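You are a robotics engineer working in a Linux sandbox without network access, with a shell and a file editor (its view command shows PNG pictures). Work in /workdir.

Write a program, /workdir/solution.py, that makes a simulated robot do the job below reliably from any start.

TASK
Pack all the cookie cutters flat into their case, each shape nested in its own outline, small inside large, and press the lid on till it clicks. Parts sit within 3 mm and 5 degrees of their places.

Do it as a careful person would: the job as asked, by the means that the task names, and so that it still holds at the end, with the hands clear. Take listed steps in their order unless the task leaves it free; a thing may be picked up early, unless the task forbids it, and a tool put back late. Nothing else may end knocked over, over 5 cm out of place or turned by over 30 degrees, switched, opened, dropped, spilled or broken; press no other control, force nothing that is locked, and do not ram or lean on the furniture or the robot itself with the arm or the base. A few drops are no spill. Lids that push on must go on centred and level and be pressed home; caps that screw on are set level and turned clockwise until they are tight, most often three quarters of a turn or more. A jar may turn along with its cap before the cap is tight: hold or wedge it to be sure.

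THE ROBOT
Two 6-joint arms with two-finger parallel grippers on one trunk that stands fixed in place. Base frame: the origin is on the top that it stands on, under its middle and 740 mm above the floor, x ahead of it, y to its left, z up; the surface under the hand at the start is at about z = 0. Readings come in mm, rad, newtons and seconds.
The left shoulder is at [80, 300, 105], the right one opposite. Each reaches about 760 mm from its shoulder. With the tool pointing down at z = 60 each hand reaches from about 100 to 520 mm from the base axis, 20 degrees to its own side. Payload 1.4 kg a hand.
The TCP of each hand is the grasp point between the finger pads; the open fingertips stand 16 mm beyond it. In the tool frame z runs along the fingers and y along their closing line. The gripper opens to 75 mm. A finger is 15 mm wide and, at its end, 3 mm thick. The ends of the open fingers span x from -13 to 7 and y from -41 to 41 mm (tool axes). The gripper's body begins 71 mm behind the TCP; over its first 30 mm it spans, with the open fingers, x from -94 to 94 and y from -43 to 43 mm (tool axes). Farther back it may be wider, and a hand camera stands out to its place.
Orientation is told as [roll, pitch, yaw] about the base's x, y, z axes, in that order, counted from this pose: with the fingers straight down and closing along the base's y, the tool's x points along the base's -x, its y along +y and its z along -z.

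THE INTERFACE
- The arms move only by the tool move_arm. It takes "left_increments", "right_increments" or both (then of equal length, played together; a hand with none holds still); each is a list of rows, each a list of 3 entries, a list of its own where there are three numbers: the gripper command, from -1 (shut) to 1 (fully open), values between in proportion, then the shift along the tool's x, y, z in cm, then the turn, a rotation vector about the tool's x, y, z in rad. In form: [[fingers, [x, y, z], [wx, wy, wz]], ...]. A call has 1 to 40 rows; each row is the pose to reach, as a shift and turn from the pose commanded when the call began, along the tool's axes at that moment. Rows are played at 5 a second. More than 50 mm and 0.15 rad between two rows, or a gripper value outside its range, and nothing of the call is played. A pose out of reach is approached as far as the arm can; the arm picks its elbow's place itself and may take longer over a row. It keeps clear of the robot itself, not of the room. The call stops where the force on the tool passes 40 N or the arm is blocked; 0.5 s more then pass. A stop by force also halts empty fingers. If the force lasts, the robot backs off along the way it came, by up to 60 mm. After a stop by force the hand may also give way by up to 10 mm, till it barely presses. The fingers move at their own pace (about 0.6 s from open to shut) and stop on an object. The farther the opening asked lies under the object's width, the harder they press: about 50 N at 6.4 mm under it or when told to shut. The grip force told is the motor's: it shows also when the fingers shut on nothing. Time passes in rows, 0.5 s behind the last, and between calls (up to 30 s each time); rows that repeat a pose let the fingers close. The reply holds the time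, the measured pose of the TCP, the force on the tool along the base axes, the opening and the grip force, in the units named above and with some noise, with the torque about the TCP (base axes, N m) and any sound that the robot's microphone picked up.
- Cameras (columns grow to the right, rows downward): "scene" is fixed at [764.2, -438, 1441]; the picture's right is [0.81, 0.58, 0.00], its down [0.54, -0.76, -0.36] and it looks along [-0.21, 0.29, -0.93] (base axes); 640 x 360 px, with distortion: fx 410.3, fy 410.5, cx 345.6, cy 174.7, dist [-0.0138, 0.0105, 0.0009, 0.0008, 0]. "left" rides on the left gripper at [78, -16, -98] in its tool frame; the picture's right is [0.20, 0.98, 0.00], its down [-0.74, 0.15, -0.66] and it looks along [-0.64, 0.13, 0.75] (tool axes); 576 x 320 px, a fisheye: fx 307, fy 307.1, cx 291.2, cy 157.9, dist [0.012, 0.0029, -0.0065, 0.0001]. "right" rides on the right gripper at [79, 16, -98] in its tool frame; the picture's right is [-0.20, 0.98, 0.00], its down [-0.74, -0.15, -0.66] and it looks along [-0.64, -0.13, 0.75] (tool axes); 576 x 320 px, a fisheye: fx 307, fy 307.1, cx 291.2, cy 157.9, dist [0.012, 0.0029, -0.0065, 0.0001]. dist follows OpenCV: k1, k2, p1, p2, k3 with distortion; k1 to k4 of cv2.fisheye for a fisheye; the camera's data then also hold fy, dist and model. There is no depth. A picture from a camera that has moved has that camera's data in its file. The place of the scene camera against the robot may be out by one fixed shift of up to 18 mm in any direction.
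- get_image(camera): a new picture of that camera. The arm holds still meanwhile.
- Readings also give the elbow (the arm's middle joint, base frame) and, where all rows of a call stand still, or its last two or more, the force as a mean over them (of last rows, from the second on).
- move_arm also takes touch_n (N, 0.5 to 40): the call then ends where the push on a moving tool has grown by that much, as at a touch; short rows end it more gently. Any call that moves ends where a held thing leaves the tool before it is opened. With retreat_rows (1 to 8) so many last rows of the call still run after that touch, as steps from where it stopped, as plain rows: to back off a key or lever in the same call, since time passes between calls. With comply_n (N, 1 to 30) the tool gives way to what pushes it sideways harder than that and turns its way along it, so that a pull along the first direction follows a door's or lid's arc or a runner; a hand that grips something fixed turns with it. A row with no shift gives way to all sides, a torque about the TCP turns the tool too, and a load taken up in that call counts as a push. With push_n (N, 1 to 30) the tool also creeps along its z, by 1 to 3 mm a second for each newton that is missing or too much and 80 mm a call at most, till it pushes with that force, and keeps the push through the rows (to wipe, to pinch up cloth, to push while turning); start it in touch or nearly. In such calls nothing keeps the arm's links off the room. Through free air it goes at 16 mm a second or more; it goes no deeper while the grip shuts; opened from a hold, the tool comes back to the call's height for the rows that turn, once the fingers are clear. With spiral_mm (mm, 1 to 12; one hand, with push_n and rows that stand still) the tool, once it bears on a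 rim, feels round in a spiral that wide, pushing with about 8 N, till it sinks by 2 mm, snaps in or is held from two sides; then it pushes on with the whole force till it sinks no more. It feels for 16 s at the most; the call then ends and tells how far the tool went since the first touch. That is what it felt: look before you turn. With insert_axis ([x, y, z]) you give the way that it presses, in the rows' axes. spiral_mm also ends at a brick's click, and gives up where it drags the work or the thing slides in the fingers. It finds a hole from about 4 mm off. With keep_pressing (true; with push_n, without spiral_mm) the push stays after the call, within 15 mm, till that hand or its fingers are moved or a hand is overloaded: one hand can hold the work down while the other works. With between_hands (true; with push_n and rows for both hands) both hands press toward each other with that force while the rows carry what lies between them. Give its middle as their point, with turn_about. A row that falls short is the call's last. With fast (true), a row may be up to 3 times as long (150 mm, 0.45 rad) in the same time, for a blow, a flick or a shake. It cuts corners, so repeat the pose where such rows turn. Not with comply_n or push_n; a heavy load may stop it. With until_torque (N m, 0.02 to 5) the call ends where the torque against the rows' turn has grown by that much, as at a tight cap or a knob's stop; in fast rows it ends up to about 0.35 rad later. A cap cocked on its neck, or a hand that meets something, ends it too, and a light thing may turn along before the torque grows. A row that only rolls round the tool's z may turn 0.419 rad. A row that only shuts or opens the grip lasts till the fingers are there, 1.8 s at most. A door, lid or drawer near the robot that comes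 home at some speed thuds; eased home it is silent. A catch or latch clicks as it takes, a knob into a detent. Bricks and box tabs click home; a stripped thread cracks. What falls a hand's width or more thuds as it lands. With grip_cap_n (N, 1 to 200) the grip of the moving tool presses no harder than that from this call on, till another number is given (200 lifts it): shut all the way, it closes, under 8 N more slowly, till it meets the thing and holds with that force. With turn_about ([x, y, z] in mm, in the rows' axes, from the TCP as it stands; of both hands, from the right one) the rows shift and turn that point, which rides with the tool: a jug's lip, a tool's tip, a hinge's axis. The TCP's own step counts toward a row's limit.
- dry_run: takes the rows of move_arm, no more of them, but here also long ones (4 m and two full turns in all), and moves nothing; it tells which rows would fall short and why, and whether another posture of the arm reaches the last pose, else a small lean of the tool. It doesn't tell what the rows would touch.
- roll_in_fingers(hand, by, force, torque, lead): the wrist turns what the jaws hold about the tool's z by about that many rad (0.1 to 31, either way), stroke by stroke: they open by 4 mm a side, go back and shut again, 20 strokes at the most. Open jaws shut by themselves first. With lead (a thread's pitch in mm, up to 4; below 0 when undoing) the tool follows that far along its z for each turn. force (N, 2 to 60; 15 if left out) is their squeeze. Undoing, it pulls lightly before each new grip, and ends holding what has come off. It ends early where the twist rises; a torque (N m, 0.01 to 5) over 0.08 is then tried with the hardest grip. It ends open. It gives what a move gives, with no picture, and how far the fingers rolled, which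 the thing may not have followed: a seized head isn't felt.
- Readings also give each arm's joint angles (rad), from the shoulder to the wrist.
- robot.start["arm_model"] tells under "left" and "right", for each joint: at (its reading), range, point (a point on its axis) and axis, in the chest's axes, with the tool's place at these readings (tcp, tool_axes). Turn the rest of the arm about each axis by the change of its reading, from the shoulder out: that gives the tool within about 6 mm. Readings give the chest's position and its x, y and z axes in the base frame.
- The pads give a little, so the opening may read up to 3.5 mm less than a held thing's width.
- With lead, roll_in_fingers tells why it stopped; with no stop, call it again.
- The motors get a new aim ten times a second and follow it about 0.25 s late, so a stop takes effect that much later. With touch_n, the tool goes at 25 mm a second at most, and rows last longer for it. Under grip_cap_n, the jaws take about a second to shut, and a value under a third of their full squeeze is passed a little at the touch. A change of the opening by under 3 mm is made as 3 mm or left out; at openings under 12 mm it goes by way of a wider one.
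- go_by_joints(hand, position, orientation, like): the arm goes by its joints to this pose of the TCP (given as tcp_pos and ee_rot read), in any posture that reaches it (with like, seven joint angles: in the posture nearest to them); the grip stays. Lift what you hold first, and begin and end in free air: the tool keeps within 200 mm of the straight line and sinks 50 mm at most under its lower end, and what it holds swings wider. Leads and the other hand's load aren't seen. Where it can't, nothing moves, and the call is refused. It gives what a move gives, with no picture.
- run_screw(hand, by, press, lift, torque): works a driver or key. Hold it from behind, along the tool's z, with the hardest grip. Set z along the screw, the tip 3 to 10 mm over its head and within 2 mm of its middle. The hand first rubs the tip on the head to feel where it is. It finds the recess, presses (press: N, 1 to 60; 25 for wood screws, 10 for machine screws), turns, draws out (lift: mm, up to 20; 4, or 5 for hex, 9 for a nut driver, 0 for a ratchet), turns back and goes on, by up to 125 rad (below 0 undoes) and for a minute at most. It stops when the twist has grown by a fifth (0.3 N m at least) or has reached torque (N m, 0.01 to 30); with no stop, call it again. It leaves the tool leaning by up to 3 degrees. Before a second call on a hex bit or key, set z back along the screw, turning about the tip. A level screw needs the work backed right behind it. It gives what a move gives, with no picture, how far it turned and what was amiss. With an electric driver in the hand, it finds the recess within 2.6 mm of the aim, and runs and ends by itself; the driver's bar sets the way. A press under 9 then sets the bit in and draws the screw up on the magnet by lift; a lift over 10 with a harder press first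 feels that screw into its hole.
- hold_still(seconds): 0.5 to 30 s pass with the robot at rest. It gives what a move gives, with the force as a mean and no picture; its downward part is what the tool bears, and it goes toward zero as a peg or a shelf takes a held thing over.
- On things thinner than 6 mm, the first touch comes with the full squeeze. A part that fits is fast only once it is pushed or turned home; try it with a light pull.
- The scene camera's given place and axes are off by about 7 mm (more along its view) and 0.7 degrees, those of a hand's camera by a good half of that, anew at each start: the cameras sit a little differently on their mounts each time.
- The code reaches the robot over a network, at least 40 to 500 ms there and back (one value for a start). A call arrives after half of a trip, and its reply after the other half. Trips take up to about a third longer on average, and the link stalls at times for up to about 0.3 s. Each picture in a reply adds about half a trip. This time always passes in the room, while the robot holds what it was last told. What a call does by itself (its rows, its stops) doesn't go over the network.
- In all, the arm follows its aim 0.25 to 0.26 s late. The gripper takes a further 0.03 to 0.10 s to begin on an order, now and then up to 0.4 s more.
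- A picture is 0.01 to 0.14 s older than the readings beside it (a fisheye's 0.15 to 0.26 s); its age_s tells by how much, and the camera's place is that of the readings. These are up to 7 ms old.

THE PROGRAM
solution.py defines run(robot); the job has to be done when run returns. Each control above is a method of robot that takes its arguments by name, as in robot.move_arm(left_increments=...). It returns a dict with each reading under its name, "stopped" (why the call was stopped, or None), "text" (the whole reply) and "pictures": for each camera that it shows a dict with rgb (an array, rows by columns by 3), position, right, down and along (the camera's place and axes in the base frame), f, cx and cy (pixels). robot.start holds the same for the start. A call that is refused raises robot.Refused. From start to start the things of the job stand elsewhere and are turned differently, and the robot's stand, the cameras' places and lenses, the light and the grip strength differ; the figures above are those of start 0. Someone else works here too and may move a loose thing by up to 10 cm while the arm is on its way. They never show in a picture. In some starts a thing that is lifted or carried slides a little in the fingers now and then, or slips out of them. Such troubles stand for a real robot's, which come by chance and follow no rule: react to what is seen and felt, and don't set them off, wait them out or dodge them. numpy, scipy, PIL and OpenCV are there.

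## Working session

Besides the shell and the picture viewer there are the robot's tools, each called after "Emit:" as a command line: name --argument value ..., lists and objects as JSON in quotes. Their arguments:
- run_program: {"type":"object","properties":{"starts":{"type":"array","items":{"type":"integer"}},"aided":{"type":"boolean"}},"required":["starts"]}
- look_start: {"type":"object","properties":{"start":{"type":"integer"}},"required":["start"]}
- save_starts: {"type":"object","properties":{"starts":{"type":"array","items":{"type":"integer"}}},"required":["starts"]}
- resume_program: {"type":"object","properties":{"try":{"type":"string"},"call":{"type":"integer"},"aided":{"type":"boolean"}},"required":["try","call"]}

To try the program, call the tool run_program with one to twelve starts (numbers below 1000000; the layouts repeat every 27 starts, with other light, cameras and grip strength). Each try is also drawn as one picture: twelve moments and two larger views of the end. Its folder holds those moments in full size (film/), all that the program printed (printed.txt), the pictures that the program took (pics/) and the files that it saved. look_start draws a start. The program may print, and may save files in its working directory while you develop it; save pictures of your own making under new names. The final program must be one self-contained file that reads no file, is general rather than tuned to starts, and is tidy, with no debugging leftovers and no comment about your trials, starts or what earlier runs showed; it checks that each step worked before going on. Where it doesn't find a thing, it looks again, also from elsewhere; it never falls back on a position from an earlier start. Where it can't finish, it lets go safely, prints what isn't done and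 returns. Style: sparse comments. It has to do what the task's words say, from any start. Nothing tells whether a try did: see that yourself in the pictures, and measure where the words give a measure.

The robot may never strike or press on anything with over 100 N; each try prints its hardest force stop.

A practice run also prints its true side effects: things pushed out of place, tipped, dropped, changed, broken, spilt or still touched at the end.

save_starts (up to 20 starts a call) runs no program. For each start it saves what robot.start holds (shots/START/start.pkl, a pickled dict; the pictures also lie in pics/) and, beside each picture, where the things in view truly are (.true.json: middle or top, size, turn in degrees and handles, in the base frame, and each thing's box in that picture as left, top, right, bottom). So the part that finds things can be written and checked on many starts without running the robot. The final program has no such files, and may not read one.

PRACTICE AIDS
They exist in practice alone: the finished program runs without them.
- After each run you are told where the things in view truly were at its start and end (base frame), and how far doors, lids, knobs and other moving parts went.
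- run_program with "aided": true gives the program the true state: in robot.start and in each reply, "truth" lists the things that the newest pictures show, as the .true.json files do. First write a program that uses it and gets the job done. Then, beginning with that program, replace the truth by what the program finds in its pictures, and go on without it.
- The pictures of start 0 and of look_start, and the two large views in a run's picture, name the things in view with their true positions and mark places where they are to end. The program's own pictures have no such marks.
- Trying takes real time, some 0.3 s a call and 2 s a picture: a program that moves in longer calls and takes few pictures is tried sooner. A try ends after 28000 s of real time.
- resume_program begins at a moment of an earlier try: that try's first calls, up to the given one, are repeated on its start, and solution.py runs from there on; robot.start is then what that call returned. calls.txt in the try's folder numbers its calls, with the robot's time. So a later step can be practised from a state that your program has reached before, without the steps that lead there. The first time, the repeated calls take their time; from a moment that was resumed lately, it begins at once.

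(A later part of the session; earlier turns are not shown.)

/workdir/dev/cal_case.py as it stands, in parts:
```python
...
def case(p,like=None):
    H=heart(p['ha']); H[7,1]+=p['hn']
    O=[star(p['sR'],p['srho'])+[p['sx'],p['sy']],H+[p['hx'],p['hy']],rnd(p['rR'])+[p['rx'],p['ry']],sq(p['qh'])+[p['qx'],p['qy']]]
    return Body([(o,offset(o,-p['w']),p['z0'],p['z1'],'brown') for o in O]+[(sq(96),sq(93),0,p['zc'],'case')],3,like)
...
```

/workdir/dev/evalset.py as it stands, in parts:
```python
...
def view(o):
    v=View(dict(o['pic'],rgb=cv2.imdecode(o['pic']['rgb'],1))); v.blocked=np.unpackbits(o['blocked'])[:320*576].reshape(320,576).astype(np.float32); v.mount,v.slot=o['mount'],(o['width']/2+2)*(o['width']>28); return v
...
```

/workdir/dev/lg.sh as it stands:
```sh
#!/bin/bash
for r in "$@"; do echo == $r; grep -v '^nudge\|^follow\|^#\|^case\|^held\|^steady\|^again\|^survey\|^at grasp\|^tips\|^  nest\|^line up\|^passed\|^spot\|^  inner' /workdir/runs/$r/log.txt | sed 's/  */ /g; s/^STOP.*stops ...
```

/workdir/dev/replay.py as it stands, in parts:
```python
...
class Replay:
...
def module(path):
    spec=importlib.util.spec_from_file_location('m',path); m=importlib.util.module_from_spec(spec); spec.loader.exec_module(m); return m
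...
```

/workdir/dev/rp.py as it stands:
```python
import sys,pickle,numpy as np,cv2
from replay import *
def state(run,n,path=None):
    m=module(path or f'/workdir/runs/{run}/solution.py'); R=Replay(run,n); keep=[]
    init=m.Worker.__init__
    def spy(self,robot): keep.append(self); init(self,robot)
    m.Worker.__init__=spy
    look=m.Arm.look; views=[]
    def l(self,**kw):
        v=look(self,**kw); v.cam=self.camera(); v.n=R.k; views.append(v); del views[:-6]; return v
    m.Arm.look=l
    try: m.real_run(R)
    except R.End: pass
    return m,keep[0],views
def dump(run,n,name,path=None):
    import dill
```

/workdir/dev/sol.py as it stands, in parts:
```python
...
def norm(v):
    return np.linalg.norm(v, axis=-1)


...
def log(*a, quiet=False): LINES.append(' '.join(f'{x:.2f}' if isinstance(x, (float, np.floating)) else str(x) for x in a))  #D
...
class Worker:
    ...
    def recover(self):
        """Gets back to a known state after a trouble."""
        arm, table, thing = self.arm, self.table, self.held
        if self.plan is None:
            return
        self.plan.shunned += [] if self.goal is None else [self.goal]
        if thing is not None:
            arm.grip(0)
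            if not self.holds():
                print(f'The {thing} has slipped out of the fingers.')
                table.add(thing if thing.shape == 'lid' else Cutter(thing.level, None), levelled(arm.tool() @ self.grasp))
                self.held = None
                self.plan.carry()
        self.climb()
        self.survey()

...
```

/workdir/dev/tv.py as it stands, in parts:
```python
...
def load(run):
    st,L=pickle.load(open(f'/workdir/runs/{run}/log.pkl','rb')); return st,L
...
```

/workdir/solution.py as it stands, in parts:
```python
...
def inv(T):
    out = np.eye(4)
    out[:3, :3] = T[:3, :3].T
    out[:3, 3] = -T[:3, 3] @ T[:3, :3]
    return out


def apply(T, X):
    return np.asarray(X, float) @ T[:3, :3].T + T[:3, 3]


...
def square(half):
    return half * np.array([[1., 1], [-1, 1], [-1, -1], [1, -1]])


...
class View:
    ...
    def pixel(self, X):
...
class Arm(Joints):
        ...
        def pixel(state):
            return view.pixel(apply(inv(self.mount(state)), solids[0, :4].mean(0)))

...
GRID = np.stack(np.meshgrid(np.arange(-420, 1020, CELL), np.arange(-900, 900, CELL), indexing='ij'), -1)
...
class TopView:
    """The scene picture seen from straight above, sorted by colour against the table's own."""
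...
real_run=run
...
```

```bash
cd /workdir; sed -i 's/\\|^  inner/\\|^  inner\\|^tip \\|^dry/' dev/lg.sh; sed -i "s/s\/^STOP.\*stops so far\/STOP\//s\/^STOP.*stops so far\/STOP\/; s\/^STOP.*as the arm can:\/STOP\//" dev/lg.sh; cat dev/lg.sh; W=130 dev/lg.sh 038_start59 | grep -v '^take\|^CHECK\|^put down' | head -90
```

```text
#!/bin/bash
for r in "$@"; do echo == $r; grep -v '^nudge\|^follow\|^#\|^case\|^held\|^steady\|^again\|^survey\|^at grasp\|^tips\|^  nest\|^line up\|^passed\|^spot\|^  inner\|^tip \|^dry' /workdir/runs/$r/log.txt | sed 's/  */ /g; s/^STOP.*stops so far/STOP/; s/^STOP.*as the arm can:/STOP/' | cut -c1-${W:-150}; done
== 038_start59
STOP row 20 (row 20: the arm would meet the robot's body; short by 4.0 mm and 0.0 rad) right joints allow a turn about the tool's 
TROUBLE the arm was stopped
scene moves case 0.77 [354. -93.] [ 376.9 -131.8]
PHANTOM large red cutter [336. 0.]
pick medium round cutter [ 220.7 -290.9 0.2] cost -0.97 q [-220.4 -287.9 2464.5 1007.7 -32.3 598.7] tilt 0.00 14
aside [ 432.6 -375.3] 1
pick tiny round cutter [ 151.6 -241. -0.2] cost 1.30 q [ 264. -277. 2506.2 1089.4 -103.1 522.6] tilt 0.15 55.22
LOW trouble [ 0.8 -0.5 35.6 -0. -0. -0. ]
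TROUBLE the case is not where it was
PHANTOM small blue cutter [-87. 45.]
scene moves case 0.80 [342. -93.] [ 374.6 -133.4]
PHANTOM small blue cutter [-162. 48.]
PHANTOM small blue cutter [-201. 48.]
pick small round cutter [ 552.7 -297.4 -0.1] cost 1.81 q [ 90. 926.7 875.3 1375. -31.9 -1760.9] tilt 0.00 62.28
TROUBLE the case is not where it was
PHANTOM small blue cutter [-294. 51.]
scene moves case 0.73 [357. -78.] [ 374.2 -133.5]
pick small heart cutter [544.2 -29.8 -0.4] cost 52.32 q [ 398.7 884.7 1025. 806. -503.1 -714.6] tilt 0.64 53.76
aside [ 468.2 -224.8] 1
pick small heart cutter [ 472.6 -227.2 0. ] cost 2.40 q [ 142.2 593.5 1434.6 1132.9 114. 1471.9] tilt 0.15 53.76
LOW trouble [ 0.5 -0.2 35. -0. -0. -0. ]
TROUBLE the case is not where it was
pick small square cutter [466.6 70.2 0.5] cost 10.14 q [ 922.5 577. 1715.3 181.1 262. -1194.6] tilt 0.78 23.32
creep [-7.9 -1.1 8. ] 0.70 [465.1 70.6 -0. ] 0.00 [ 926.4 590.3 1656.1 270.8 260.1 -1191.9] [ 3.6 17.8 17.4 -20.8 0.1 -0.2]
creep [-7. -2.6 8. ] 0.70 [464.8 70.7 0.1] 0.00 [ 918.3 590.2 1655.2 271.1 260.1 -1191.7] [-1.9 0. 0.9 -0.3 0. -0.2]
creep [-9. -3.6 -1. ] 0.68 [465.3 70.4 -0.6] 0.00 [ 919.6 611.2 1654.9 270.9 263.5 -1193.6] [-1.3 24.8 0.3 0.2 -3.4 1.9]
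creep [-8.8 -3.6 -1.1] 0.68 [465.2 70.2 -0.4] 0.00 [ 919.4 611.3 1654.6 270.8 263.6 -1192.4] [ -1.6 30.5 0.6 -24.7 -3.5 0.8]
creep [-6.4 -2.4 -1.2] 0.69 [465.3 70.1 0. ] 0.00 [ 919.1 614.2 1654.5 256.8 264.9 -1191.9] [ -1.8 33.4 0.7 -35.7 -4.8 0.2]
creep [-1.6 -0.4 -1.1] 0.71 [465.4 70. -0.3] 0.00 [ 919.7 622.6 1654.4 226.6 267.2 -1191.5] [ -3.1 31. 0.9 -30.5 -7.1 -0.2]
tipped [-10.1 -4.5 -2. ] 16.60
aside [332.2 58.4] 1
pick small square cutter [333.3 59.6 0. ] cost 0.90 q [ 1016.7 745.3 1186.9 1230. -34.3 -1558.3] tilt 0.00 53.00
PHANTOM small blue cutter [165. 156.]
ANCHOR refused
pick small star cutter [436.7 197.7 0.1] cost 52.04 q [ 843.1 988.4 912.5 545.6 -401.1 -351.8] tilt 0.79 50.05
TROUBLE the small star cutter does not show in the fingers
aside [266.3 19.2] 1
pick small star cutter [277. 35.8 0. ] cost 0.99 q [1071.2 664.4 1326.7 1176.1 -32.9 -757.7] tilt 0.00 50.05
TROUBLE the small star cutter is not where it was
PHANTOM small blue cutter [277. 35.8]
PHANTOM small blue cutter [264. 81.]
STOP row 12 (row 12: the arm would meet the other arm; short by 13.0 mm and 0.017 rad) right joints allow a turn about the tool's 
TROUBLE the arm was stopped
STOP row 7 (row 7: the arm would meet the robot's body; short by 6.0 mm and 0.157 rad) right joints allow a turn about the tool's 
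TROUBLE the arm was stopped
PHANTOM small blue cutter [123. 231.]
PHANTOM small blue cutter [177. 39.]
PHANTOM small blue cutter [-60. 246.]
no viewpoint [ 374.8 -133.4 11. ]
no viewpoint [624. -30. 11.]
PHANTOM small blue cutter [405. 30.]
STOP row 7 (row 7: the arm would meet the robot's body; short by 6.0 mm and 0.017 rad) right joints allow a turn about the tool's 
TROUBLE the arm was stopped
PHANTOM small blue cutter [297. -21.]
PHANTOM small blue cutter [-24. 63.]
STOP row 1 (row 1: the arm would meet the robot's body; short by 4.0 mm and 0.035 rad) right joints allow a turn about the tool's 
TROUBLE the arm was stopped
STOP row 18 (row 18: the arm would meet the robot's body; short by 17.0 mm and 0.0 rad) right joints allow a turn about the tool's
TROUBLE the arm was stopped
PHANTOM small blue cutter [-171. -45.]
PHANTOM small blue cutter [-258. 48.]
PHANTOM small blue cutter [162. -15.]
STOP: 1 stopped in row 4 (right hand): the arm was blocked; the commanded pose is now the measured one
TROUBLE the arm was stopped
PHANTOM small blue cutter [-228. 48.]
no viewpoint [ 374.8 -133.4 11. ]
no viewpoint [624. -30. 11.]
no viewpoint [276. -30. 11.]
no viewpoint [450. -30. 11.]
no viewpoint [102. 318. 11.]
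no viewpoint [ 276. -204. 11.]
no viewpoint [ -72. -204. 11.]
no viewpoint [-72. -30. 11.]
no viewpoint [276. 318. 11.]
no viewpoint [ 102. -204. 11.]
no viewpoint [-72. 318. 11.]
PHANTOM small blue cutter [351. 36.]
STOP: 2 stopped in row 4 (right hand): the arm was blocked; the commanded pose is now the measured one
TROUBLE the arm was stopped
PHANTOM small blue cutter [186. 237.]
no viewpoint [-246. 318. 11.]
PHANTOM small blue cutter [201. 186.]
STOP: 2
TROUBLE the arm was stopped
PHANTOM small blue cutter [135. 15.]
STOP: 3 stopped in row 9 (right hand): the arm was blocked (forearm on the robot's body); the commanded po
TROUBLE the arm was stopped
STOP: 4 stopped in row 8 (right hand): the arm was blocked (forearm on the robot's body); the commanded po
TROUBLE the arm was stopped
```

```bash
cd /workdir/dev; cat > t83.py <<'E'
from rp import *
run=sys.argv[1]; n=int(sys.argv[2]); m=module(f'/workdir/runs/{run}/solution.py'); ims=[]
def top_image(m,view,top):
    uv=view.pixel(m.apply(m.inv(view.told),np.dstack([m.GRID,m.GRID[...,0]*0+11]))).astype(np.float32); im=cv2.remap(view.rgb,uv,None,cv2.INTER_LINEAR)[...,::-1].astype(np.uint8).copy()
    px=lambda p:tuple(((np.array(p)-m.GRID[0,0])/m.CELL)[::-1].astype(int).tolist())
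    for mask,c in ((top.top,(0,255,0)),(top.hidden,(255,0,255))): cv2.drawContours(im,cv2.findContours(np.uint8(mask),cv2.RETR_LIST,cv2.CHAIN_APPROX_NONE)[0],-1,c,1)
    for f in (top.lid,top.case):
        if f[0] is not None: cv2.polylines(im,[np.array([px(p[:2]) for p in m.apply(f[0],np.c_[m.square(100),[0]*4])])],True,(0,255,255),1)
    return np.ascontiguousarray(im[::-1,::-1])
init=m.TopView.__init__
def spy(self,view,*a):
    init(self,view,*a); ims.append(top_image(m,view,self)); print(len(ims),R.k,self.case[0][:2,3],self.case[1])
m.TopView.__init__=spy
R=Replay(run,n)
try: m.real_run(R)
except R.End: pass
pickle.dump(ims,open('/tmp/ims.pkl','wb'))
E
python3 t83.py 038_start59 170; python3 - <<'E'
import pickle,cv2,numpy as np
ims=pickle.load(open('/tmp/ims.pkl','rb')); print(len(ims))
ims=[i[30:470,60:560] for i in ims][:6]
while len(ims)<6: ims.append(ims[0]*0)
cv2.imwrite('/tmp/a.png',np.vstack([np.hstack(ims[:3]),np.hstack(ims[3:6])]))
E
```

```text
1 0 [360. -78.] 0.7771227
2 5 [354. -93.] 0.74756354
3 21 [351. -81.] 0.48740628
Trying again: the arm was stopped.
4 32 [354. -93.] 0.7695004
5 45 [363. -84.] 0.5316642
6 67 [360. -78.] 0.77481157
Trying again: the case is not where it was.
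7 96 [360. -87.] 0.60253084
8 117 [357. -90.] 0.5826177
9 133 [342. -93.] 0.79680884
10 147 [342. -93.] 0.7862355
11 162 [342. -93.] 0.7888914
11
```

View /tmp/a.png

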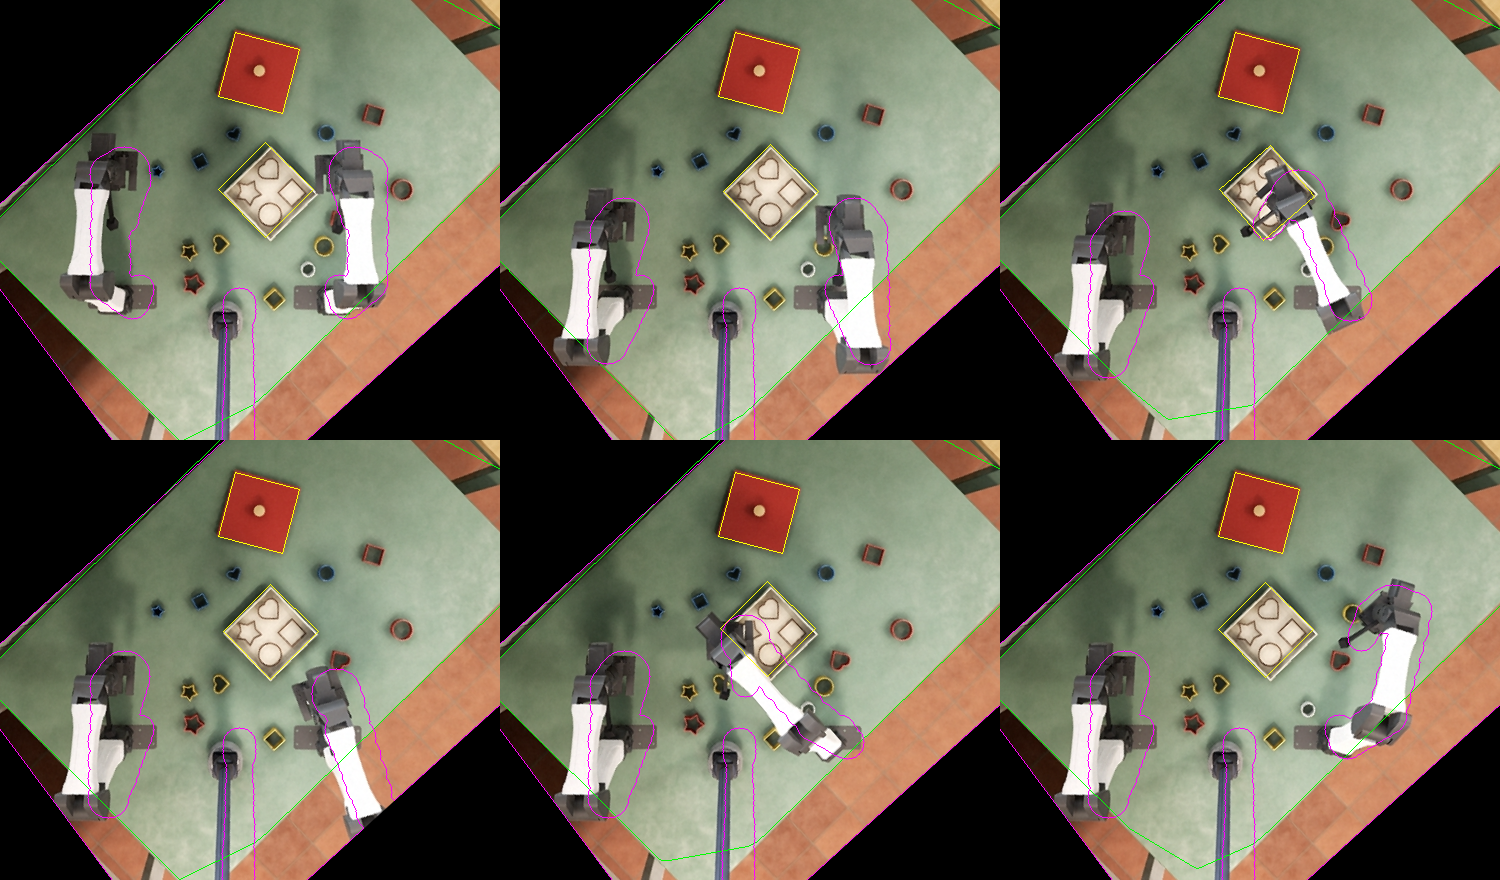

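```bash
cd /workdir; grep -c . /dev/null; for r in runs/024_* runs/038_*; do echo $r $(grep -h 'slipped\|not show in the fingers' $r/printed.txt | sed 's/Trying again: //; s/ cutter//; s/out of the fingers//' | tr '\n' ' '); done; cat > dev/tilts.py <<'E'
import pickle,sys
for run in sys.argv[1:]:
    st,L=pickle.load(open(f'/workdir/runs/{run}/log.pkl','rb')); seen={}
    for n,e in enumerate(L):
        for t in e.get('r',{}).get('truth',[]):
            if t['tilt']>55 and t['centre'][2]<45: seen.setdefault(t['name'],[n+1,0,t['centre'],t['tilt']])[1]=n+1
    if seen: print(run,seen)
E
python3 dev/tilts.py $(cd runs; ls -d 024_* 038_*); grep -n 'pick small star' -A22 runs/038_start59/log.txt | head -40 | cut -c1-140; cat dev/pics.py
```

```text
0
runs/024_start54
runs/024_start55
runs/024_start56
runs/024_start57 the large round does not show in the fingers. The large round has slipped . the large round does not show in the fingers. The large round has slipped . the large round does not show in the fingers. The large round has slipped .
runs/024_start60 the medium round has slipped out. The medium round has slipped .
runs/024_start61 the lid does not show in the fingers. the lid does not show in the fingers.
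runs/024_start66 the tiny round does not show in the fingers.
runs/024_start68 The tiny round has slipped . the large square has slipped out. The large square has slipped .
runs/024_start69
runs/024_start76 the medium star does not show in the fingers. The medium star has slipped . the medium star does not show in the fingers. The medium star has slipped . the medium star does not show in the fingers. The medium star has slipped . the medium star does not show in the fingers. The medium star has slipped . the medium star does not show in the fingers. The medium star has slipped . the medium star does not show in the fingers. The medium star has slipped . the medium star does not show in the fingers. The medium star has slipped .
runs/024_start78
runs/024_start80
runs/038_start56 The lid has slipped .
runs/038_start57
runs/038_start58
runs/038_start59 the small star does not show in the fingers.
runs/038_start60
runs/038_start62
runs/038_start64 the small heart does not show in the fingers.
runs/038_start65
runs/038_start69
runs/038_start71
runs/038_start75
runs/038_start76 the medium star does not show in the fingers. The medium star has slipped .
024_start56 {'medium star cutter': [1233, 1601, [393.0, -244.0, 32.0], 90]}
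024_start60 {'medium round cutter': [1331, 1396, [489.0, -349.0, 12.0], 179]}
038_start57 {'large round cutter': [544, 544, [769.0, -518.0, 31.0], 56]}
038_start59 {'small star cutter': [412, 1601, [287.0, 39.0, 14.0], 90]}
038_start71 {'small round cutter': [240, 240, [783.0, -356.0, 25.0], 57]}
038_start75 {'large round cutter': [694, 695, [215.0, -33.0, 30.0], 91]}
574:pick small star cutter [436.7 197.7   0.1] cost 52.04 q [ 843.1  988.4  912.5  545.6 -401.1 -351.8] tilt 0.79 50.05
575-follow [ -2.   -0.1   5.3 -11.2   5.1  -1.2] [-1  1 -1 -1 -1  1]
576-#394 right
577-tip 1.07 [ 0.4 -0.2] True [ 6.5  1.8 -9.9]
578-tip 1.00 [-0.6 -0.6] True [  6.4   1.9 -10. ]
579-again 0.88 71 [-0.1 -1.   1.2  9.3  0.2 -8.1]
580-follow [-0.2  3.   5.1 14.4  1.7  2.4] [ 0  1  1 -1  0  1]
581-#396 right
582-tip 1.02 [ 0.2 -0.2] True [  6.4   1.8 -10.1]
583-tip 1.01 [0.4 0.3] True [  6.4   1.8 -10. ]
584-again 0.72 58 [  2.3   0.7  -2.  -63.1  48.8 -47.4]
585-at grasp [ -6.9  -1.6  -4.   60.5 -25.7  45.1]
586-nudge [  9.    0.    0.  -33.1  26.7  25.6] [  7.7  -1.7   0.4 -43.4  35.   27.8] [ 5.   0.   0.  22.9 14.6 16. ]
587-nudge [ 0.   0.   0.  13.7 -8.6  0. ] [-0.8  0.1 -0.7 16.8 -9.3  0. ] [ 0.   0.   0.  11.6 11.7  0. ]
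588-nudge [ 0.   0.   0.  -1.6  0.  -2.9] [-0.7  0.5 -1.5  0.7  0.1 -2.2] [ 0.   0.   0.  16.9  0.  18.5]
589-nudge [ 9.1  0.   0.  -2.7 22.7  0. ] [10.  -0.6  1.6 -5.1 26.7  0.1] [ 6.3  0.   0.  20.   8.6  0. ]
590-at grasp [  0.4  -0.2  -0.3  41.4 -51.6   5.2]
591-take small star cutter 34.05 34.20 [ 0.3  0.3 -0.1]
592-follow [  0.   -3.2   2.5 -11.   -1.6   0.2] [ 0 -1  0  1  0  0]
593-#403 right
594-steady 0.31 0.54
595-held 0.54 44 [  1.   -0.2   0.6 -28.3  68.3 -36.1]
596-TROUBLE the small star cutter does not show in the fingers
--
611:pick small star cutter [277.   35.8   0. ] cost 0.99 q [1071.2  664.4 1326.7 1176.1  -32.9 -757.7] tilt 0.00 50.05
612-follow [-3.9 -1.5 -2.   2.8 -2.1 -4.9] [-1  1  1 -1 -1 -1]
613-#418 right
614-tip 1.06 [ 0.2 -0.2] True [  6.4   1.7 -10.1]
615-tip 0.86 [-1.4 -1.8] False [  6.4   1.7 -10.1]
616-again 0.18 17 [   1.6   -2.8   -0.2  -36.5  -21.8 -130.4]
617-again 0.24 24 [ 16.8  -2.5  -3.   14.1 -89.5 -38.1]
618-TROUBLE the small star cutter is not where it was
619-follow [ 0.   0.9 -0.1 -3.1 -0.1 -0.1] [ 0  0 -1  1  0  0]
620-#420 scene
621-survey 0 0 0 0 1 1 1 1ro 1 3 2 2 [0. 0.]
622-follow [-2.5 -5.9  3.9  5.4  0.1  0.4] [-1 -1  1  1  0  1]
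623-#424 right
624-tip 1.01 [-0.6  0.3] True [ 6.4  1.9 -9.9]
625-tip 1.02 [-0.2 -0.5] True [  6.4   1.9 -10. ]
626-spot 2 [277.   35.8] 0.00 star 0.40 33
"""pics.py RUN out n1 n2 ...: contact sheet of the pictures of those calls, with truth of a name"""
import pickle,sys,cv2,numpy as np
run,out=sys.argv[1:3]; ns=[int(a) for a in sys.argv[3:] if a.isdigit()]; name=[a for a in sys.argv[3:] if not a.isdigit()]
st,L=pickle.load(open(f'/workdir/runs/{run}/log.pkl','rb')); ims=[]
for n in ns:
    r=L[n-1]['r']
    for c,p in r['pictures'].items():
        im=cv2.imdecode(p['rgb'],1)[...,::-1].copy(); im=cv2.resize(im,(576,320))
        cv2.putText(im,str(n),(5,20),0,.7,(255,255,255),2); ims.append(im)
    for t in r.get('truth',[]):
        if name and name[0] in t['name']: print(n,t['name'],t['centre'],t['yaw'],t['tilt'])
while len(ims)%2: ims.append(ims[0]*0)
cv2.imwrite(out,np.vstack([np.hstack(ims[k:k+2]) for k in range(0,len(ims),2)]))
```

```bash
cd /workdir; sed -n 596,611p runs/038_start59/log.txt | cut -c1-120; python3 dev/pics.py 038_start59 /tmp/a.png 396 403 407 412 418 424 'small star'
```

```text
TROUBLE the small star cutter does not show in the fingers
#405 right
steady 0.31 0.58
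held 0.58 49 [ -0.3  -0.7   0.8 -16.6  75.2  -9.3]
#406 scene
survey 0 0 0 0 1 1 1 2 1ro 1 3 2 [0. 0.]
aside [266.3  19.2] 1
follow [-1.7 -0.9  9.8  4.8 -0.7 -0.8] [ 1  1  1 -1  1  1]
#410 right
steady 0.60 0.59
follow [  0.3 -25.6 -16.3 -58.8  16.6   0.8] [ 0  1  1 -1  0  0]
put down [ 10.7  16.6  24.9  87.2 -51.5 -12.5]
follow [ 0.   7.9 -2.7 -6.9 -0.   1.8] [ 0 -1 -1  1  0  0]
#414 scene
survey 0 0 0 0 1 1 1 1ro 1 3 2st 2 [0. 0.]
pick small star cutter [277.   35.8   0. ] cost 0.99 q [1071.2  664.4 1326.7 1176.1  -32.9 -757.7] tilt 0.00 50.05
396 small star cutter [428.0, 202.0, 11.0] -29.0 0
403 small star cutter [430.0, 204.0, 67.0] -31.0 5
407 small star cutter [430.0, 204.0, 67.0] -31.0 5
412 small star cutter [287.0, 39.0, 14.0] -145.0 90
418 small star cutter [287.0, 39.0, 14.0] -145.0 90
424 small star cutter [287.0, 39.0, 14.0] -145.0 90
```

View /tmp/a.png

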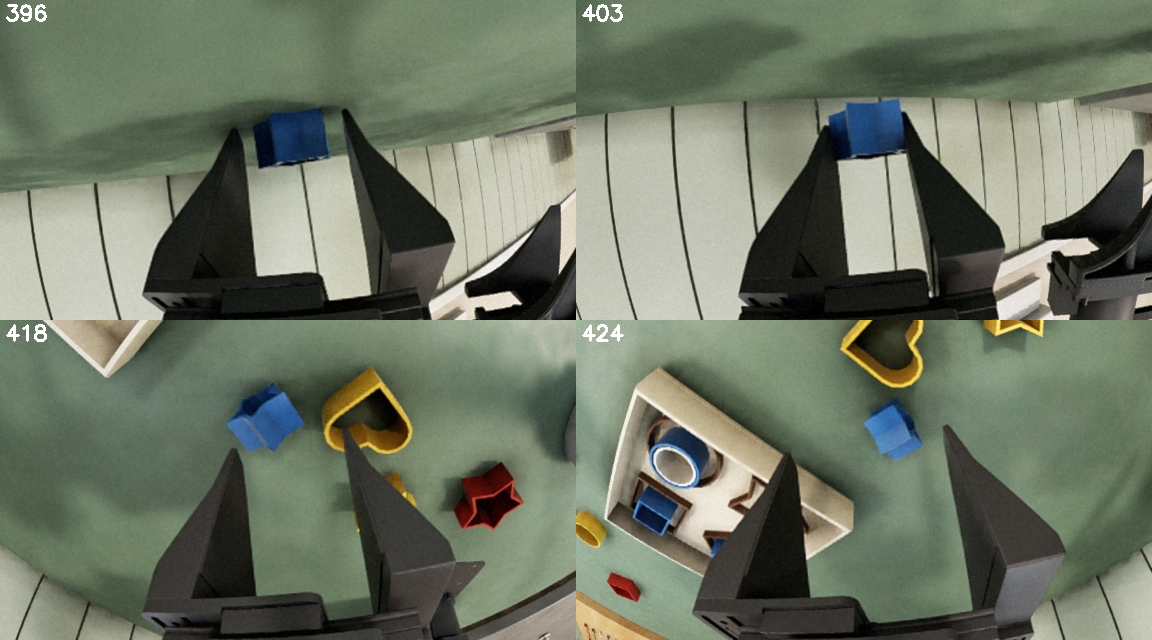

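```bash
cd /workdir; W=150 dev/lg.sh 038_start75 | grep -v '^CHECK' | tail -62 | head -48; cat dev/score.py; python3 dev/score.py 038_start62
```

```text
creep [-5.4 -0.5 -0.2] 0.79 [ 772.4 -362.3 -0.8] 0.00 [-118.8 1182.1 671.6 467.5 120.2 1685.6] [ -0.5 43.3 3. -23.7 2. 0.2]
creep [-2.3 0.2 -0. ] 0.80 [ 772.4 -362.5 -0.6] 0.00 [-118.3 1186.9 672.1 447.3 120.1 1685.9] [ -1.3 45. 2.6 -28.5 2.1 -0. ]
tipped [-10.1 -0.7 0.2] 17.60
take small heart cutter 6.43 6.20 [-1.3 16.3 -3. ]
aside [ 459.5 -412. ] 1
put down [ 1.7 2.7 -1.8 11.1 -5.3 -1.8]
pick small heart cutter [ 456.8 -410.3 0. ] cost 2.16 q [-170.9 670.4 1309.3 1123.7 21.5 -948.8] tilt 0.00 53.76
take small heart cutter 37.76 37.00 [ 0.1 0.9 -0.3]
pick small round cutter [ 783.1 -261.9 0.4] cost 10.75 q [ 1.4 1116.8 826.8 299.8 36.2 1592.1] tilt 0.90 24.71
creep [-11.6 -0.3 1.4] 0.84 [ 782.5 -260.9 -0.2] 0.00 [ 5.3 1112.9 839.2 310.5 39.9 1594.8] [ 7.4 25.9 -9.1 -17.6 0.1 -0. ]
creep [-11.1 -0.9 -0.2] 0.84 [ 782.1 -261.1 -0.4] 0.00 [ 3.4 1115. 843.2 304.3 39.9 1594.8] [ 1.9 34.7 -4. 6.2 0. -0. ]
creep [-10.4 -1.3 -0.4] 0.84 [ 782. -261.3 -0.5] 0.00 [ 4.8 1117.2 842.8 300. 40.4 1595.2] [ 0.8 39.3 -3.6 -14.5 -0.5 -0.4]
creep [-6.9 0.7 -0.4] 0.86 [ 782.1 -261.4 -0.4] 0.00 [ 5.1 1124. 842.7 275.9 40.4 1594.7] [ 1. 39.4 -3.5 -15.4 -0.4 0.1]
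creep [-3.7 -0.9 -0.4] 0.87 [ 781.8 -261.4 -0.3] 0.00 [ 5. 1130.7 839.4 259.5 39.8 1594.9] [ 0.8 39.6 -0.2 -24. 0.1 -0. ]
creep [-0.1 0.6 -0.1] 0.90 [ 783.9 -261.4 -0.2] 0.00 [ 4.7 1143.1 835.7 222.6 38.3 1595. ] [ 2. 33.1 3.6 -8. 1.7 -0.1]
tipped [-10. 0.7 -0.8] 16.70
take small round cutter 3.16 4.80 [-14.5 0.2 -6. ]
aside [ 459.5 -412. ] 1
put down [ 0.2 0.4 0. -0. 0.6 5.1]
pick small round cutter [ 459.7 -411.6 0. ] cost 0.90 q [-241.5 788.9 1110. 1207.3 25.3 -240.8] tilt 0.00 62.28
take small round cutter 46.28 45.10 [-0.7 0. -0. ]
pick medium heart cutter [308.2 26.5 0.5] cost 2.26 q [ 1023.2 501.3 1575.2 1028.1 22.4 -1854.5] tilt 0.00 60.76
take medium heart cutter 44.76 44.00 [-0.1 -0.3 -0.4]
pick medium square cutter [197.9 106.9 1.9] cost 0.86 q [1180.1 795.9 1078.4 1225.6 20.5 748.9] tilt 0.00 60.00
take medium square cutter 44.00 43.30 [-0.8 -0.1 -0.5]
pick medium round cutter [ 265. -315.7 -0.4] cost 0.91 q [ -65.3 -7.5 2233.1 885.2 24.1 -26.5] tilt 0.00 69.34
take medium round cutter 53.34 51.90 [-0.5 -0.3 -1.6]
pick medium star cutter [408.4 9.3 0.3] cost 0.89 q [ 640.3 793. 1098.7 1213.8 23.2 1597.5] tilt 0.00 59.86
take medium star cutter 43.86 44.20 [-1.1 1.1 -0.5]
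pick large heart cutter [ 415.2 -523.4 -0.3] cost 2.70 q [-526.5 507.8 1561.1 775. 174.3 537.8] tilt 0.30 67.76
take large heart cutter 51.76 51.00 [ 0. 0. -0.6]
ANCHOR refused
pick large star cutter [285.1 211.7 1. ] cost 51.63 q [1060. 864.4 1033.6 702. -412.7 -650.3] tilt 0.64 69.71
ANCHOR refused
take large star cutter 53.71 53.90 [ 0.3 -0. -0.4]
aside [198.7 53.7] 1
put down [-0.5 0.1 0.2 -0.7 -0.6 4.1]
pick large star cutter [198.2 53.8 0. ] cost 0.90 q [1135.5 586.5 1433.9 1073.5 8.6 517.2] tilt 0.00 69.71
take large star cutter 53.71 53.90 [ 1.1 0.1 -2.1]
SHEPHERD small star cutter [-0.5 1.8]
pick large square cutter [ 617.7 -394.3 -0. ] cost 5.63 q [-150.1 1083.7 581.1 1032.3 125.9 254. ] tilt 0.42 67.00
TROUBLE the fingers did not get down beside the large square cutter
pick large square cutter [ 619.2 -393.4 -0.4] cost 8.02 q [-146.8 1098.1 554.4 1043.7 134.8 257.8] tilt 0.42 67.00
TROUBLE the fingers did not get down beside the large square cutter
pick large square cutter [ 619.7 -393.1 -0.2] cost 10.17 q [-145.8 1103.2 543.2 1050. 136.7 257.4] tilt 0.42 67.00
take large square cutter 51.00 50.20 [ 0.9 -2.6 5.6]
pick large round cutter [ 701.4 -476.7 0.1] cost 54.52 q [-257.2 1179.5 557. 572.2 61.2 40. ] tilt 0.79 75.00
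take large round cutter 60.40 59.20 [ 4.3 -0.9 -1.5]
"""score.py RUN...: true offsets of the cutters (aided runs), last sight of each"""
import pickle,sys,numpy as np
P={'star':(-45,45),'heart':(45,45),'round':(-45,-45),'square':(45,-45)}; S={'star':72,'heart':360,'round':1e-9,'square':90}
for run in sys.argv[1:]:
    st,L=pickle.load(open(f'/workdir/runs/{run}/log.pkl','rb')); o={}; case=None
    for e in L:
        T={t['name']:t for t in e.get('r',{}).get('truth',[])}
        case=T.get('cookie cutter case',case)
        for n,t in T.items():
            if n.endswith('cutter') and case:
                a=np.radians(case['yaw']); d=np.array(t['centre'][:2])-case['centre'][:2]; sh=n.split()[1]
                d=np.array([[np.cos(a),np.sin(a)],[-np.sin(a),np.cos(a)]])@d-P[sh]
                o[n]=(d,(t['yaw']-case['yaw']+S[sh]/2)%S[sh]-S[sh]/2,t['centre'][2],t['tilt'])
    print(run,'; '.join(f"{n[:2]}{n.split()[1][:2]} {d[0]:.0f},{d[1]:.0f} {y:.0f}d"+(f' z{z} t{t}' if abs(z-19)>1 or t>1 else '') for n,(d,y,z,t) in sorted(o.items(),key=lambda k:k[0].split()[::-1])))
038_start62 lahe -0,-0 1d; mehe 0,0 1d; smhe 1,1 0d; laro -1,0 -0d; mero -2,1 -0d; smro -2,2 -0d; tiro -4,3 -0d; lasq -0,-1 0d; mesq 1,0 0d; smsq 1,2 0d; last 0,2 -1d; mest -2,2 -1d; smst -0,0 0d
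```

```bash
cd /workdir; cat > dev/series.py <<'E'
import pickle,sys,numpy as np
P={'star':(-45,45),'heart':(45,45),'round':(-45,-45),'square':(45,-45)}
run=sys.argv[1]; st,L=pickle.load(open(f'/workdir/runs/{run}/log.pkl','rb')); case=None; last={}
for k,e in enumerate(L):
    T={t['name']:t for t in e.get('r',{}).get('truth',[])}
    case=T.get('cookie cutter case',case); out=[]
    if case and np.abs(np.r_[case['centre'],case['yaw']]-last.get('case',0)).max()>1.5: last['case']=np.r_[case['centre'],case['yaw']]; out.append(f'case {last["case"]}')
    for n,t in T.items():
        if n.endswith('cutter') and case and sys.argv[2] in n:
            a=np.radians(case['yaw']); d=np.array(t['centre'][:2])-case['centre'][:2]; sh=n.split()[1]
            d=np.array([[np.cos(a),np.sin(a)],[-np.sin(a),np.cos(a)]])@d-P[sh]
            if np.linalg.norm(d)<8 and t['centre'][2]<21 and np.abs(d-last.get(n,99)).max()>.9: last[n]=d; out.append(f'{n[:-7]} {d.round(1)}')
    if out: print(k+1,e['call'],'; '.join(out))
print(len(L))
E
python3 dev/series.py 038_start62 round; grep -n 'round' -A1 runs/038_start62/log.txt | grep -v '^--\|follow\|spot' | tail -22 | cut -c1-130; grep -n '^#' runs/038_start62/log.txt | tail -1; W=150 dev/lg.sh 038_start62 | tail -24
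```

```text
1 go_by_joints case [ 368. -198.   18.  -45.]
47 move_arm tiny round [-0.3 -0.3]
197 move_arm tiny round [-0.3  1.2]
206 move_arm small round [-1. -1.]; tiny round [-0.3 -0.3]
365 move_arm small round [0.5 1.9]
372 move_arm medium round [-0.3 -0.3]
570 move_arm medium round [1.2 1.2]
574 move_arm small round [0.5 0.5]
576 get_image large round [-0.3 -0.3]
747 move_arm medium round [-1.7  1.2]; small round [-2.4  1.9]; tiny round [-3.8  3.3]
754
285:pick small round cutter [ 425.3 -411.2    0. ] cost 0.90 q [-266.7  631.2 1387.1 1134.    -3.7 -283.8] tilt 0.00 62.28
299:take small round cutter 46.28 45.00 [-1.9 -0.2 -0.4]
355:CHECK small round cutter 0.70 0.84 [-0.5 -0.4] [ -0.2  -0.9  -1.5 -23.    4.3]
356-  inner [0.3 0.  1.8 2.9]
593:pick medium round cutter [ 184.8 -357.9   -0.2] cost 0.90 q [-227.9 -343.5 2511.9  994.3   -1.5 -761.2] tilt 0.00 69.34
607:take medium round cutter 53.34 52.00 [-0.3 -0.1  0.4]
662:CHECK medium round cutter 0.96 0.97 [-0.4  0. ] [-0.3  0.1 -1.6 -5.  16. ]
663-  inner [0.5 0.  0.8 0.  0.4 0. ]
940:pick large round cutter [ 630.5 -420.9   -0.2] cost 5.82 q [-390.2 1188.2  522.8 1250.9 -409.7 1979.2] tilt 0.45 75.00
957:take large round cutter 60.40 59.00 [0.1 0.9 0.1]
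1015:CHECK large round cutter 0.72 0.82 [-0.3 -0.1] [   3.8   -1.    -0.9 -317.5  -44.3]
1016-  inner [0.6 0.  1.1 0.  0.8 0.  0.4 0. ]
1038:CHECK large round cutter 0.55 0.69 [-0.7 -0.2] [ -0.1   0.2  -2.1 -10.4   7.4]
1039-  inner [0.6 0.  0.8 0.  0.7 0.  nan nan]
1045:CHECK large round cutter 0.53 0.59 [-0.5 -0.5] [-1.6  0.  -2.1 36.4  9.5]
1046-  inner [0.4 0.  nan nan 0.4 0.  nan nan]
1052:CHECK large round cutter 0.78 0.79 [-0.8 -0.2] [-0.6 -0.2 -1.  18.8  9.2]
1053-  inner [0.7 0.  0.8 0.  0.6 0.  0.8 0. ]
1191:CHECK large round cutter 0.59 0.62 [-1.  -0.2] [-0.5 -0.2 -1.5 -0.4 26. ]
1192-  inner [0.7 0.  1.  0.  0.7 0.  nan nan]
1198:CHECK large round cutter 0.66 0.63 [-0.6 -0.6] [-0.8 -0.5 -0.9  6.2  5.3]
1199-  inner [0.4 0.  nan nan 0.5 0.  0.9 0. ]
1298:#754 right
glide [ 0.6 0.1 -1.2] 1.64
glide [ 0.4 -0.6 -0. ] 1.60
take lid 15 17.20 [ 0.3 0.7 -1.3]
STOP: 1 stopped in row 13 (right hand): the held thing left the tool; the commanded pose is now the measured one
dragged [234.6 157.8] 0.00 -1.54
lid 0.99 147 [ 8. -35.5 3.2 1.1 -14.6 -342.4]
pick lid [268.1 169.4 0.3] cost 1.78 q [1148.1 928.1 797.6 1129.8 -95.2 -317. ] tilt 0.30 60
lid 1.00 145 [-0.5 0.9 -0.3 3.5 -5.8 -2.3]
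lid 0.99 140 [ 0.3 0.3 0. 3.4 -3.4 0.3]
take lid 32.40 31.20 [-1. -0.1 -0.5]
seat [-0.2 0.1 -0.3 -5.8 1.8 1.5]
seat [-0.6 -0.9 0.3 10.2 -7.1 1.8]
seat [ 1.4 1.7 -0.4 28. -38.1 7.5]
seat [ 0.7 3. -4.4 11.2 -15.8 4. ]
seat [ 0.9 1.8 -8.5 -0.3 1.4 1.1]
press 5 [ 1. 1.4 -11.5 -1.7 1. -1.3] [0.9, 0.8, 0.8] 
press 5 [ 0.9 1.6 -11.6 -0.3 1.3 -8. ] [1.9, 0.1, 3.5] 
press 5 [ 1. 1.3 -11.6 -2.3 0.9 0.7] [1.2, 0.2, 2.1] 
press 5 [ 0.8 1.5 -11.6 -1. 1.8 1. ] [1.1, 0.0, 3.6] 
press 14 [ 0.7 1.3 -12.4 -3. 2.8 1.2] [-0.3, -0.2, 12.2] 
press 20 [ 0.5 1.1 -13.1 -4.5 3.9 0.8] [0.2, -0.7, 18.9] 
press 26 [ -0.3 -0.9 -16.2 -12.1 7.1 0.7] [-0.4, 0.8, 22.6] heard: snap
lid 0.90 160 [ 0.9 3. -1. 2.5 9.6 2.8]
END [ 0.9 3. 22.6 0. 0. 0. ]
```

```bash
cd /workdir; cat > dev/jolt.py <<'E'
import pickle,sys,numpy as np
np.set_printoptions(precision=0,suppress=True,linewidth=200)
P={'star':(-45,45),'heart':(45,45),'round':(-45,-45),'square':(45,-45)}
def offs(e):
    T={t['name']:t for t in e.get('r',{}).get('truth',[])}; c=T.get('cookie cutter case')
    if not c: return None,{}
    a=np.radians(c['yaw']); R=np.array([[np.cos(a),np.sin(a)],[-np.sin(a),np.cos(a)]])
    return np.r_[c['centre'][:2],c['yaw']],{n:(np.array(t['centre'][:2]),R@(np.array(t['centre'][:2])-c['centre'][:2])-P[n.split()[1]]) for n,t in T.items() if n.endswith('cutter')}
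for run in sys.argv[1:]:
    st,L=pickle.load(open(f'/workdir/runs/{run}/log.pkl','rb'))
    k=[i for i,e in enumerate(L) if 'heard: snap' in e.get('r',{}).get('text','')]
    if not k: continue
    k=k[-1]; pics=[i for i in range(k) if L[i]['call']=='get_image'][-1]
    (c0,a),(c1,b),(c2,c)=offs(L[pics]),offs(L[k-1]),offs(L[k+1])
    if c0 is None: print(run,'no case'); continue
    f=lambda a,b:max([np.linalg.norm(b[n][1]-a[n][1]) for n in a if n in b]+[0])
    print(run,len(a),'seating: case',c1-c0,'cutters %.1f'%f(a,b),'| snap: case',c2-c1,'cutters %.1f'%f(b,c),[(n[:2]+n.split()[1][:2],c[n][0]-b[n][0]) for n in b if n in c and np.linalg.norm(c[n][1]-b[n][1])>1.9][:4])
E
python3 dev/jolt.py $(cd runs; ls -d 024_* 026_* 038_*)
```

```text
024_start54 13 seating: case [0. 0. 0.] cutters 0.0 | snap: case [0. 0. 0.] cutters 0.0 []
024_start55 8 seating: case [0. 0. 0.] cutters 1.0 | snap: case [0. 0. 0.] cutters 0.0 []
024_start61 12 seating: case [0. 0. 0.] cutters 0.0 | snap: case [0. 0. 0.] cutters 0.0 []
024_start66 12 seating: case [0. 0. 0.] cutters 0.0 | snap: case [0. 0. 0.] cutters 0.0 []
024_start68 13 seating: case [0. 0. 0.] cutters 0.0 | snap: case [0. 0. 0.] cutters 0.0 []
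024_start78 5 seating: case [0. 0. 0.] cutters 0.0 | snap: case [0. 0. 0.] cutters 0.0 []
024_start80 9 seating: case [0. 0. 0.] cutters 0.0 | snap: case [0. 0. 0.] cutters 0.0 []
038_start56 13 seating: case [0. 0. 0.] cutters 0.0 | snap: case [0. 0. 0.] cutters 0.0 []
038_start57 11 seating: case [0. 0. 0.] cutters 0.0 | snap: case [0. 0. 0.] cutters 0.0 []
038_start58 13 seating: case [0. 0. 0.] cutters 0.0 | snap: case [0. 0. 0.] cutters 0.0 []
038_start62 10 seating: case [0. 0. 0.] cutters 1.0 | snap: case [0. 0. 0.] cutters 4.0 [('mero', array([-1.,  2.])), ('smro', array([-1.,  2.])), ('tiro', array([0., 4.]))]
038_start64 10 seating: case [0. 0. 0.] cutters 0.0 | snap: case [0. 0. 0.] cutters 0.0 []
038_start65 11 seating: case [0. 0. 0.] cutters 0.0 | snap: case [0. 0. 0.] cutters 0.0 []
038_start71 12 seating: case [0. 0. 0.] cutters 0.0 | snap: case [0. 0. 0.] cutters 0.0 []
038_start76 7 seating: case [0. 0. 0.] cutters 0.0 | snap: case [0. 0. 0.] cutters 0.0 []
```

```bash
cd /workdir; python3 - <<'E'
import pickle
st,L=pickle.load(open('runs/038_start62/log.pkl','rb'))
T=lambda k:{t['name']:t for t in L[k-1]['r'].get('truth',[])}
a,b,c=T(746),T(747),T(749)
for n in a:
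    f=lambda t:(t[n]['centre'],t[n]['yaw'],t[n]['tilt']) if n in t else None
    print(n[:14],f(a),f(b),f(c))
print(L[746]['r']['text'][-420:]); print(L[746]['kw'])
E
for r in runs/024_* runs/038_*; do echo $r $(grep -B1 'heard: snap' $r/log.txt | grep '^press' | sed 's/  */ /g' | cut -c1-45 | tr '\n' '|'); done | grep press; grep -n 'LID_\|CASE_' src/20_parts.py | head -5
```

```text
large star cut ([370.0, -133.0, 19.0], -46.0, 0) ([370.0, -133.0, 19.0], -46.0, 0) ([370.0, -133.0, 19.0], -46.0, 0)
medium star cu ([368.0, -132.0, 19.0], 26.0, 0) ([368.0, -132.0, 19.0], 26.0, 0) ([368.0, -132.0, 19.0], 26.0, 0)
small star cut ([368.0, -134.0, 19.0], 99.0, 0) ([368.0, -134.0, 19.0], 99.0, 0) ([368.0, -134.0, 19.0], 99.0, 0)
large heart cu ([431.0, -198.0, 19.0], -44.0, 0) ([431.0, -198.0, 19.0], -44.0, 0) ([431.0, -198.0, 19.0], -44.0, 0)
medium heart c ([432.0, -198.0, 19.0], -44.0, 0) ([432.0, -198.0, 19.0], -44.0, 0) ([432.0, -198.0, 19.0], -44.0, 0)
small heart cu ([433.0, -198.0, 19.0], -45.0, 0) ([433.0, -198.0, 19.0], -45.0, 0) ([433.0, -198.0, 19.0], -45.0, 0)
large round cu ([304.0, -198.0, 19.0], 157.0, 0) ([304.0, -197.0, 19.0], 154.0, 0) ([304.0, -197.0, 19.0], 154.0, 0)
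medium round c ([305.0, -198.0, 19.0], 105.0, 0) ([304.0, -196.0, 19.0], 106.0, 0) ([304.0, -196.0, 19.0], 106.0, 0)
small round cu ([305.0, -197.0, 19.0], 8.0, 0) ([304.0, -195.0, 19.0], 10.0, 0) ([304.0, -195.0, 19.0], 10.0, 0)
tiny round cut ([304.0, -197.0, 19.0], -7.0, 0) ([304.0, -193.0, 19.0], -8.0, 0) ([304.0, -193.0, 19.0], -8.0, 0)
cutter case li ([367.0, -198.0, 49.0], -135.0, 0) ([368.0, -198.0, 48.0], -135.0, 0) ([368.0, -198.0, 48.0], -135.0, 0)
cookie cutter  ([368.0, -198.0, 18.0], -45.0, 0) ([368.0, -198.0, 18.0], -45.0, 0) ([368.0, -198.0, 18.0], -45.0, 0)
ce: [-0.4, 0.8, 22.6]
right_wrist_torque: [-0.04, -0.27, -0.03]
right_finger_gap: 31.2
right_grasp_force: 52.8
right_joint angles: [0.344, 0.178, 0.0, 1.855, 0.983, 1.806, 0.965]
right_elbow: [123.0, -278.1, 365.0]
right joints allow a turn about the tool's z of: [1.047, -3.142]
chest position: [-0.0, 0.2, 104.9]
chest axes: [[1.0, 0.0, 0.0003], [0.0, 1.0, -0.0002], [-0.0003, 0.0002, 1.0]]
heard: snap
stops so far: 1
{'right_increments': [[-1.0, [0.36310337072059157, -0.29384299071470393, 0.4847624867054769], [0.017915109357337786, 0.013654684668545733, -0.004983647023380161]], [-1.0, [0.7290919528757002, -0.5972364411149964, 0.9563935883455074], [0.035837941816468814, 0.027307895160916702, -0.009943507333065576]], [-1.0, [0.7290919528757002, -0.5972364411149964, 0.9563935883455074], [0.035837941816468814, 0.027307895160916702, -0.009943507333065576]]]}
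runs/024_start54 press 20 [ -1.4 1.6 -12.6 15.5 11.6 8.9] [-0.|press 26 [ -1.8 2.2 -13.9 18.5 14.2 10.1] [-2|
runs/024_start55 press 20 [ 0.6 -1.2 -10.8 -1. 4.8 0.9] [2.7, |press 26 [ 0.3 -1.3 -11.9 -1.1 6.2 2.4] [2.8,|
runs/024_start61 press 20 [ -0.9 1. -12.6 7. 9.1 -1.1] [2.1, 0|press 26 [ -2.4 2.2 -15.8 12.4 15.8 -1. ] [0.|
runs/024_start66 press 20 [ -2.4 -0.8 -11.8 -4. 8.4 3.1] [1.3,|press 26 [ -3.2 -2.4 -14.9 -11.6 12.4 2.9] [-|
runs/024_start68 press 20 [ -0.1 -1.8 -9.4 -11.3 1.2 -0.1] [0.|press 26 [ -0.6 -1.9 -11.1 -11.5 5.1 0.3] [-0|
runs/024_start78 press 20 [ 0.8 2.3 -9.7 -0.4 5.2 -0.4] [-1.5,|press 26 [ 0.7 2.4 -10.6 0.5 5.4 1.3] [1.1, -|
runs/024_start80 press 20 [ -0.6 -0. -11.7 8.5 -3.7 -1.1] [1.0|press 26 [ -0.4 0.6 -13.2 10.8 -4.4 -0.5] [-2|
runs/038_start56 press 20 [ 0.3 0.7 -12.3 7.1 4.4 8.9] [0.5, -|press 26 [ -1.5 2.1 -15.2 12.6 11.6 10.1] [1.|
runs/038_start57 press 14 [ -0.6 -1.1 -12.4 -2.6 9. -0.3] [3.6|press 20 [ -0.4 -1.2 -14. -3.3 8.5 1. ] [1.1,|
runs/038_start58 press 20 [ -0.6 0.5 -12.2 4.2 5. 2.9] [0.2, 0|press 26 [ -2.6 1.8 -15.2 9.3 12.7 5.3] [-0.1|
runs/038_start62 press 20 [ 0.5 1.1 -13.1 -4.5 3.9 0.8] [0.2, |press 26 [ -0.3 -0.9 -16.2 -12.1 7.1 0.7] [-0|
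runs/038_start64 press 20 [ -1. -0.4 -11. -0.8 5.9 2.4] [0.8, |press 26 [ -1.3 -0.1 -12.1 1.6 9.1 0.8] [-3.4|
runs/038_start65 press 14 [ 0.3 -0.2 -12. -3.5 0.9 2.5] [0.2, |press 20 [ 0.5 -0. -13.8 -3.6 0.3 3.1] [2.9, |
runs/038_start71 press 20 [ -0.5 0.3 -11.4 5. 8.2 1.7] [-1.7, |press 26 [ -0.9 0.1 -12.9 4.7 11.3 1.9] [-3.2|
runs/038_start76 press 20 [ -5.5 3.3 -14.5 13.3 21.3 5.1] [-1.|press 26 [ -6.2 3.5 -16.5 14.2 24.9 5.2] [0.0|
4:CASE_HALF, CASE_FOOT, CASE_FLOOR, CASE_RIDGE, CASE_RIM = 95.8, 3., 8., 13., 34.6
5:LID_HALF, LID_TOP, KNOB_RADIUS, KNOB_FOOT, KNOB_TOP = 100., 13.5, 16.2, 34., 42.
115:    rings = [(grown(large_outline(shape), 5.1) + at, 3.5, CASE_FLOOR, CASE_RIDGE, 'brown', 'ridge')
117:    return Body(rings + [(square(CASE_HALF), 3., CASE_FOOT, CASE_RIM, 'white', 'box')], 3.5)
122:        t = (LID_TOP - eye[2]) / (X[:, 2] - eye[2])
```

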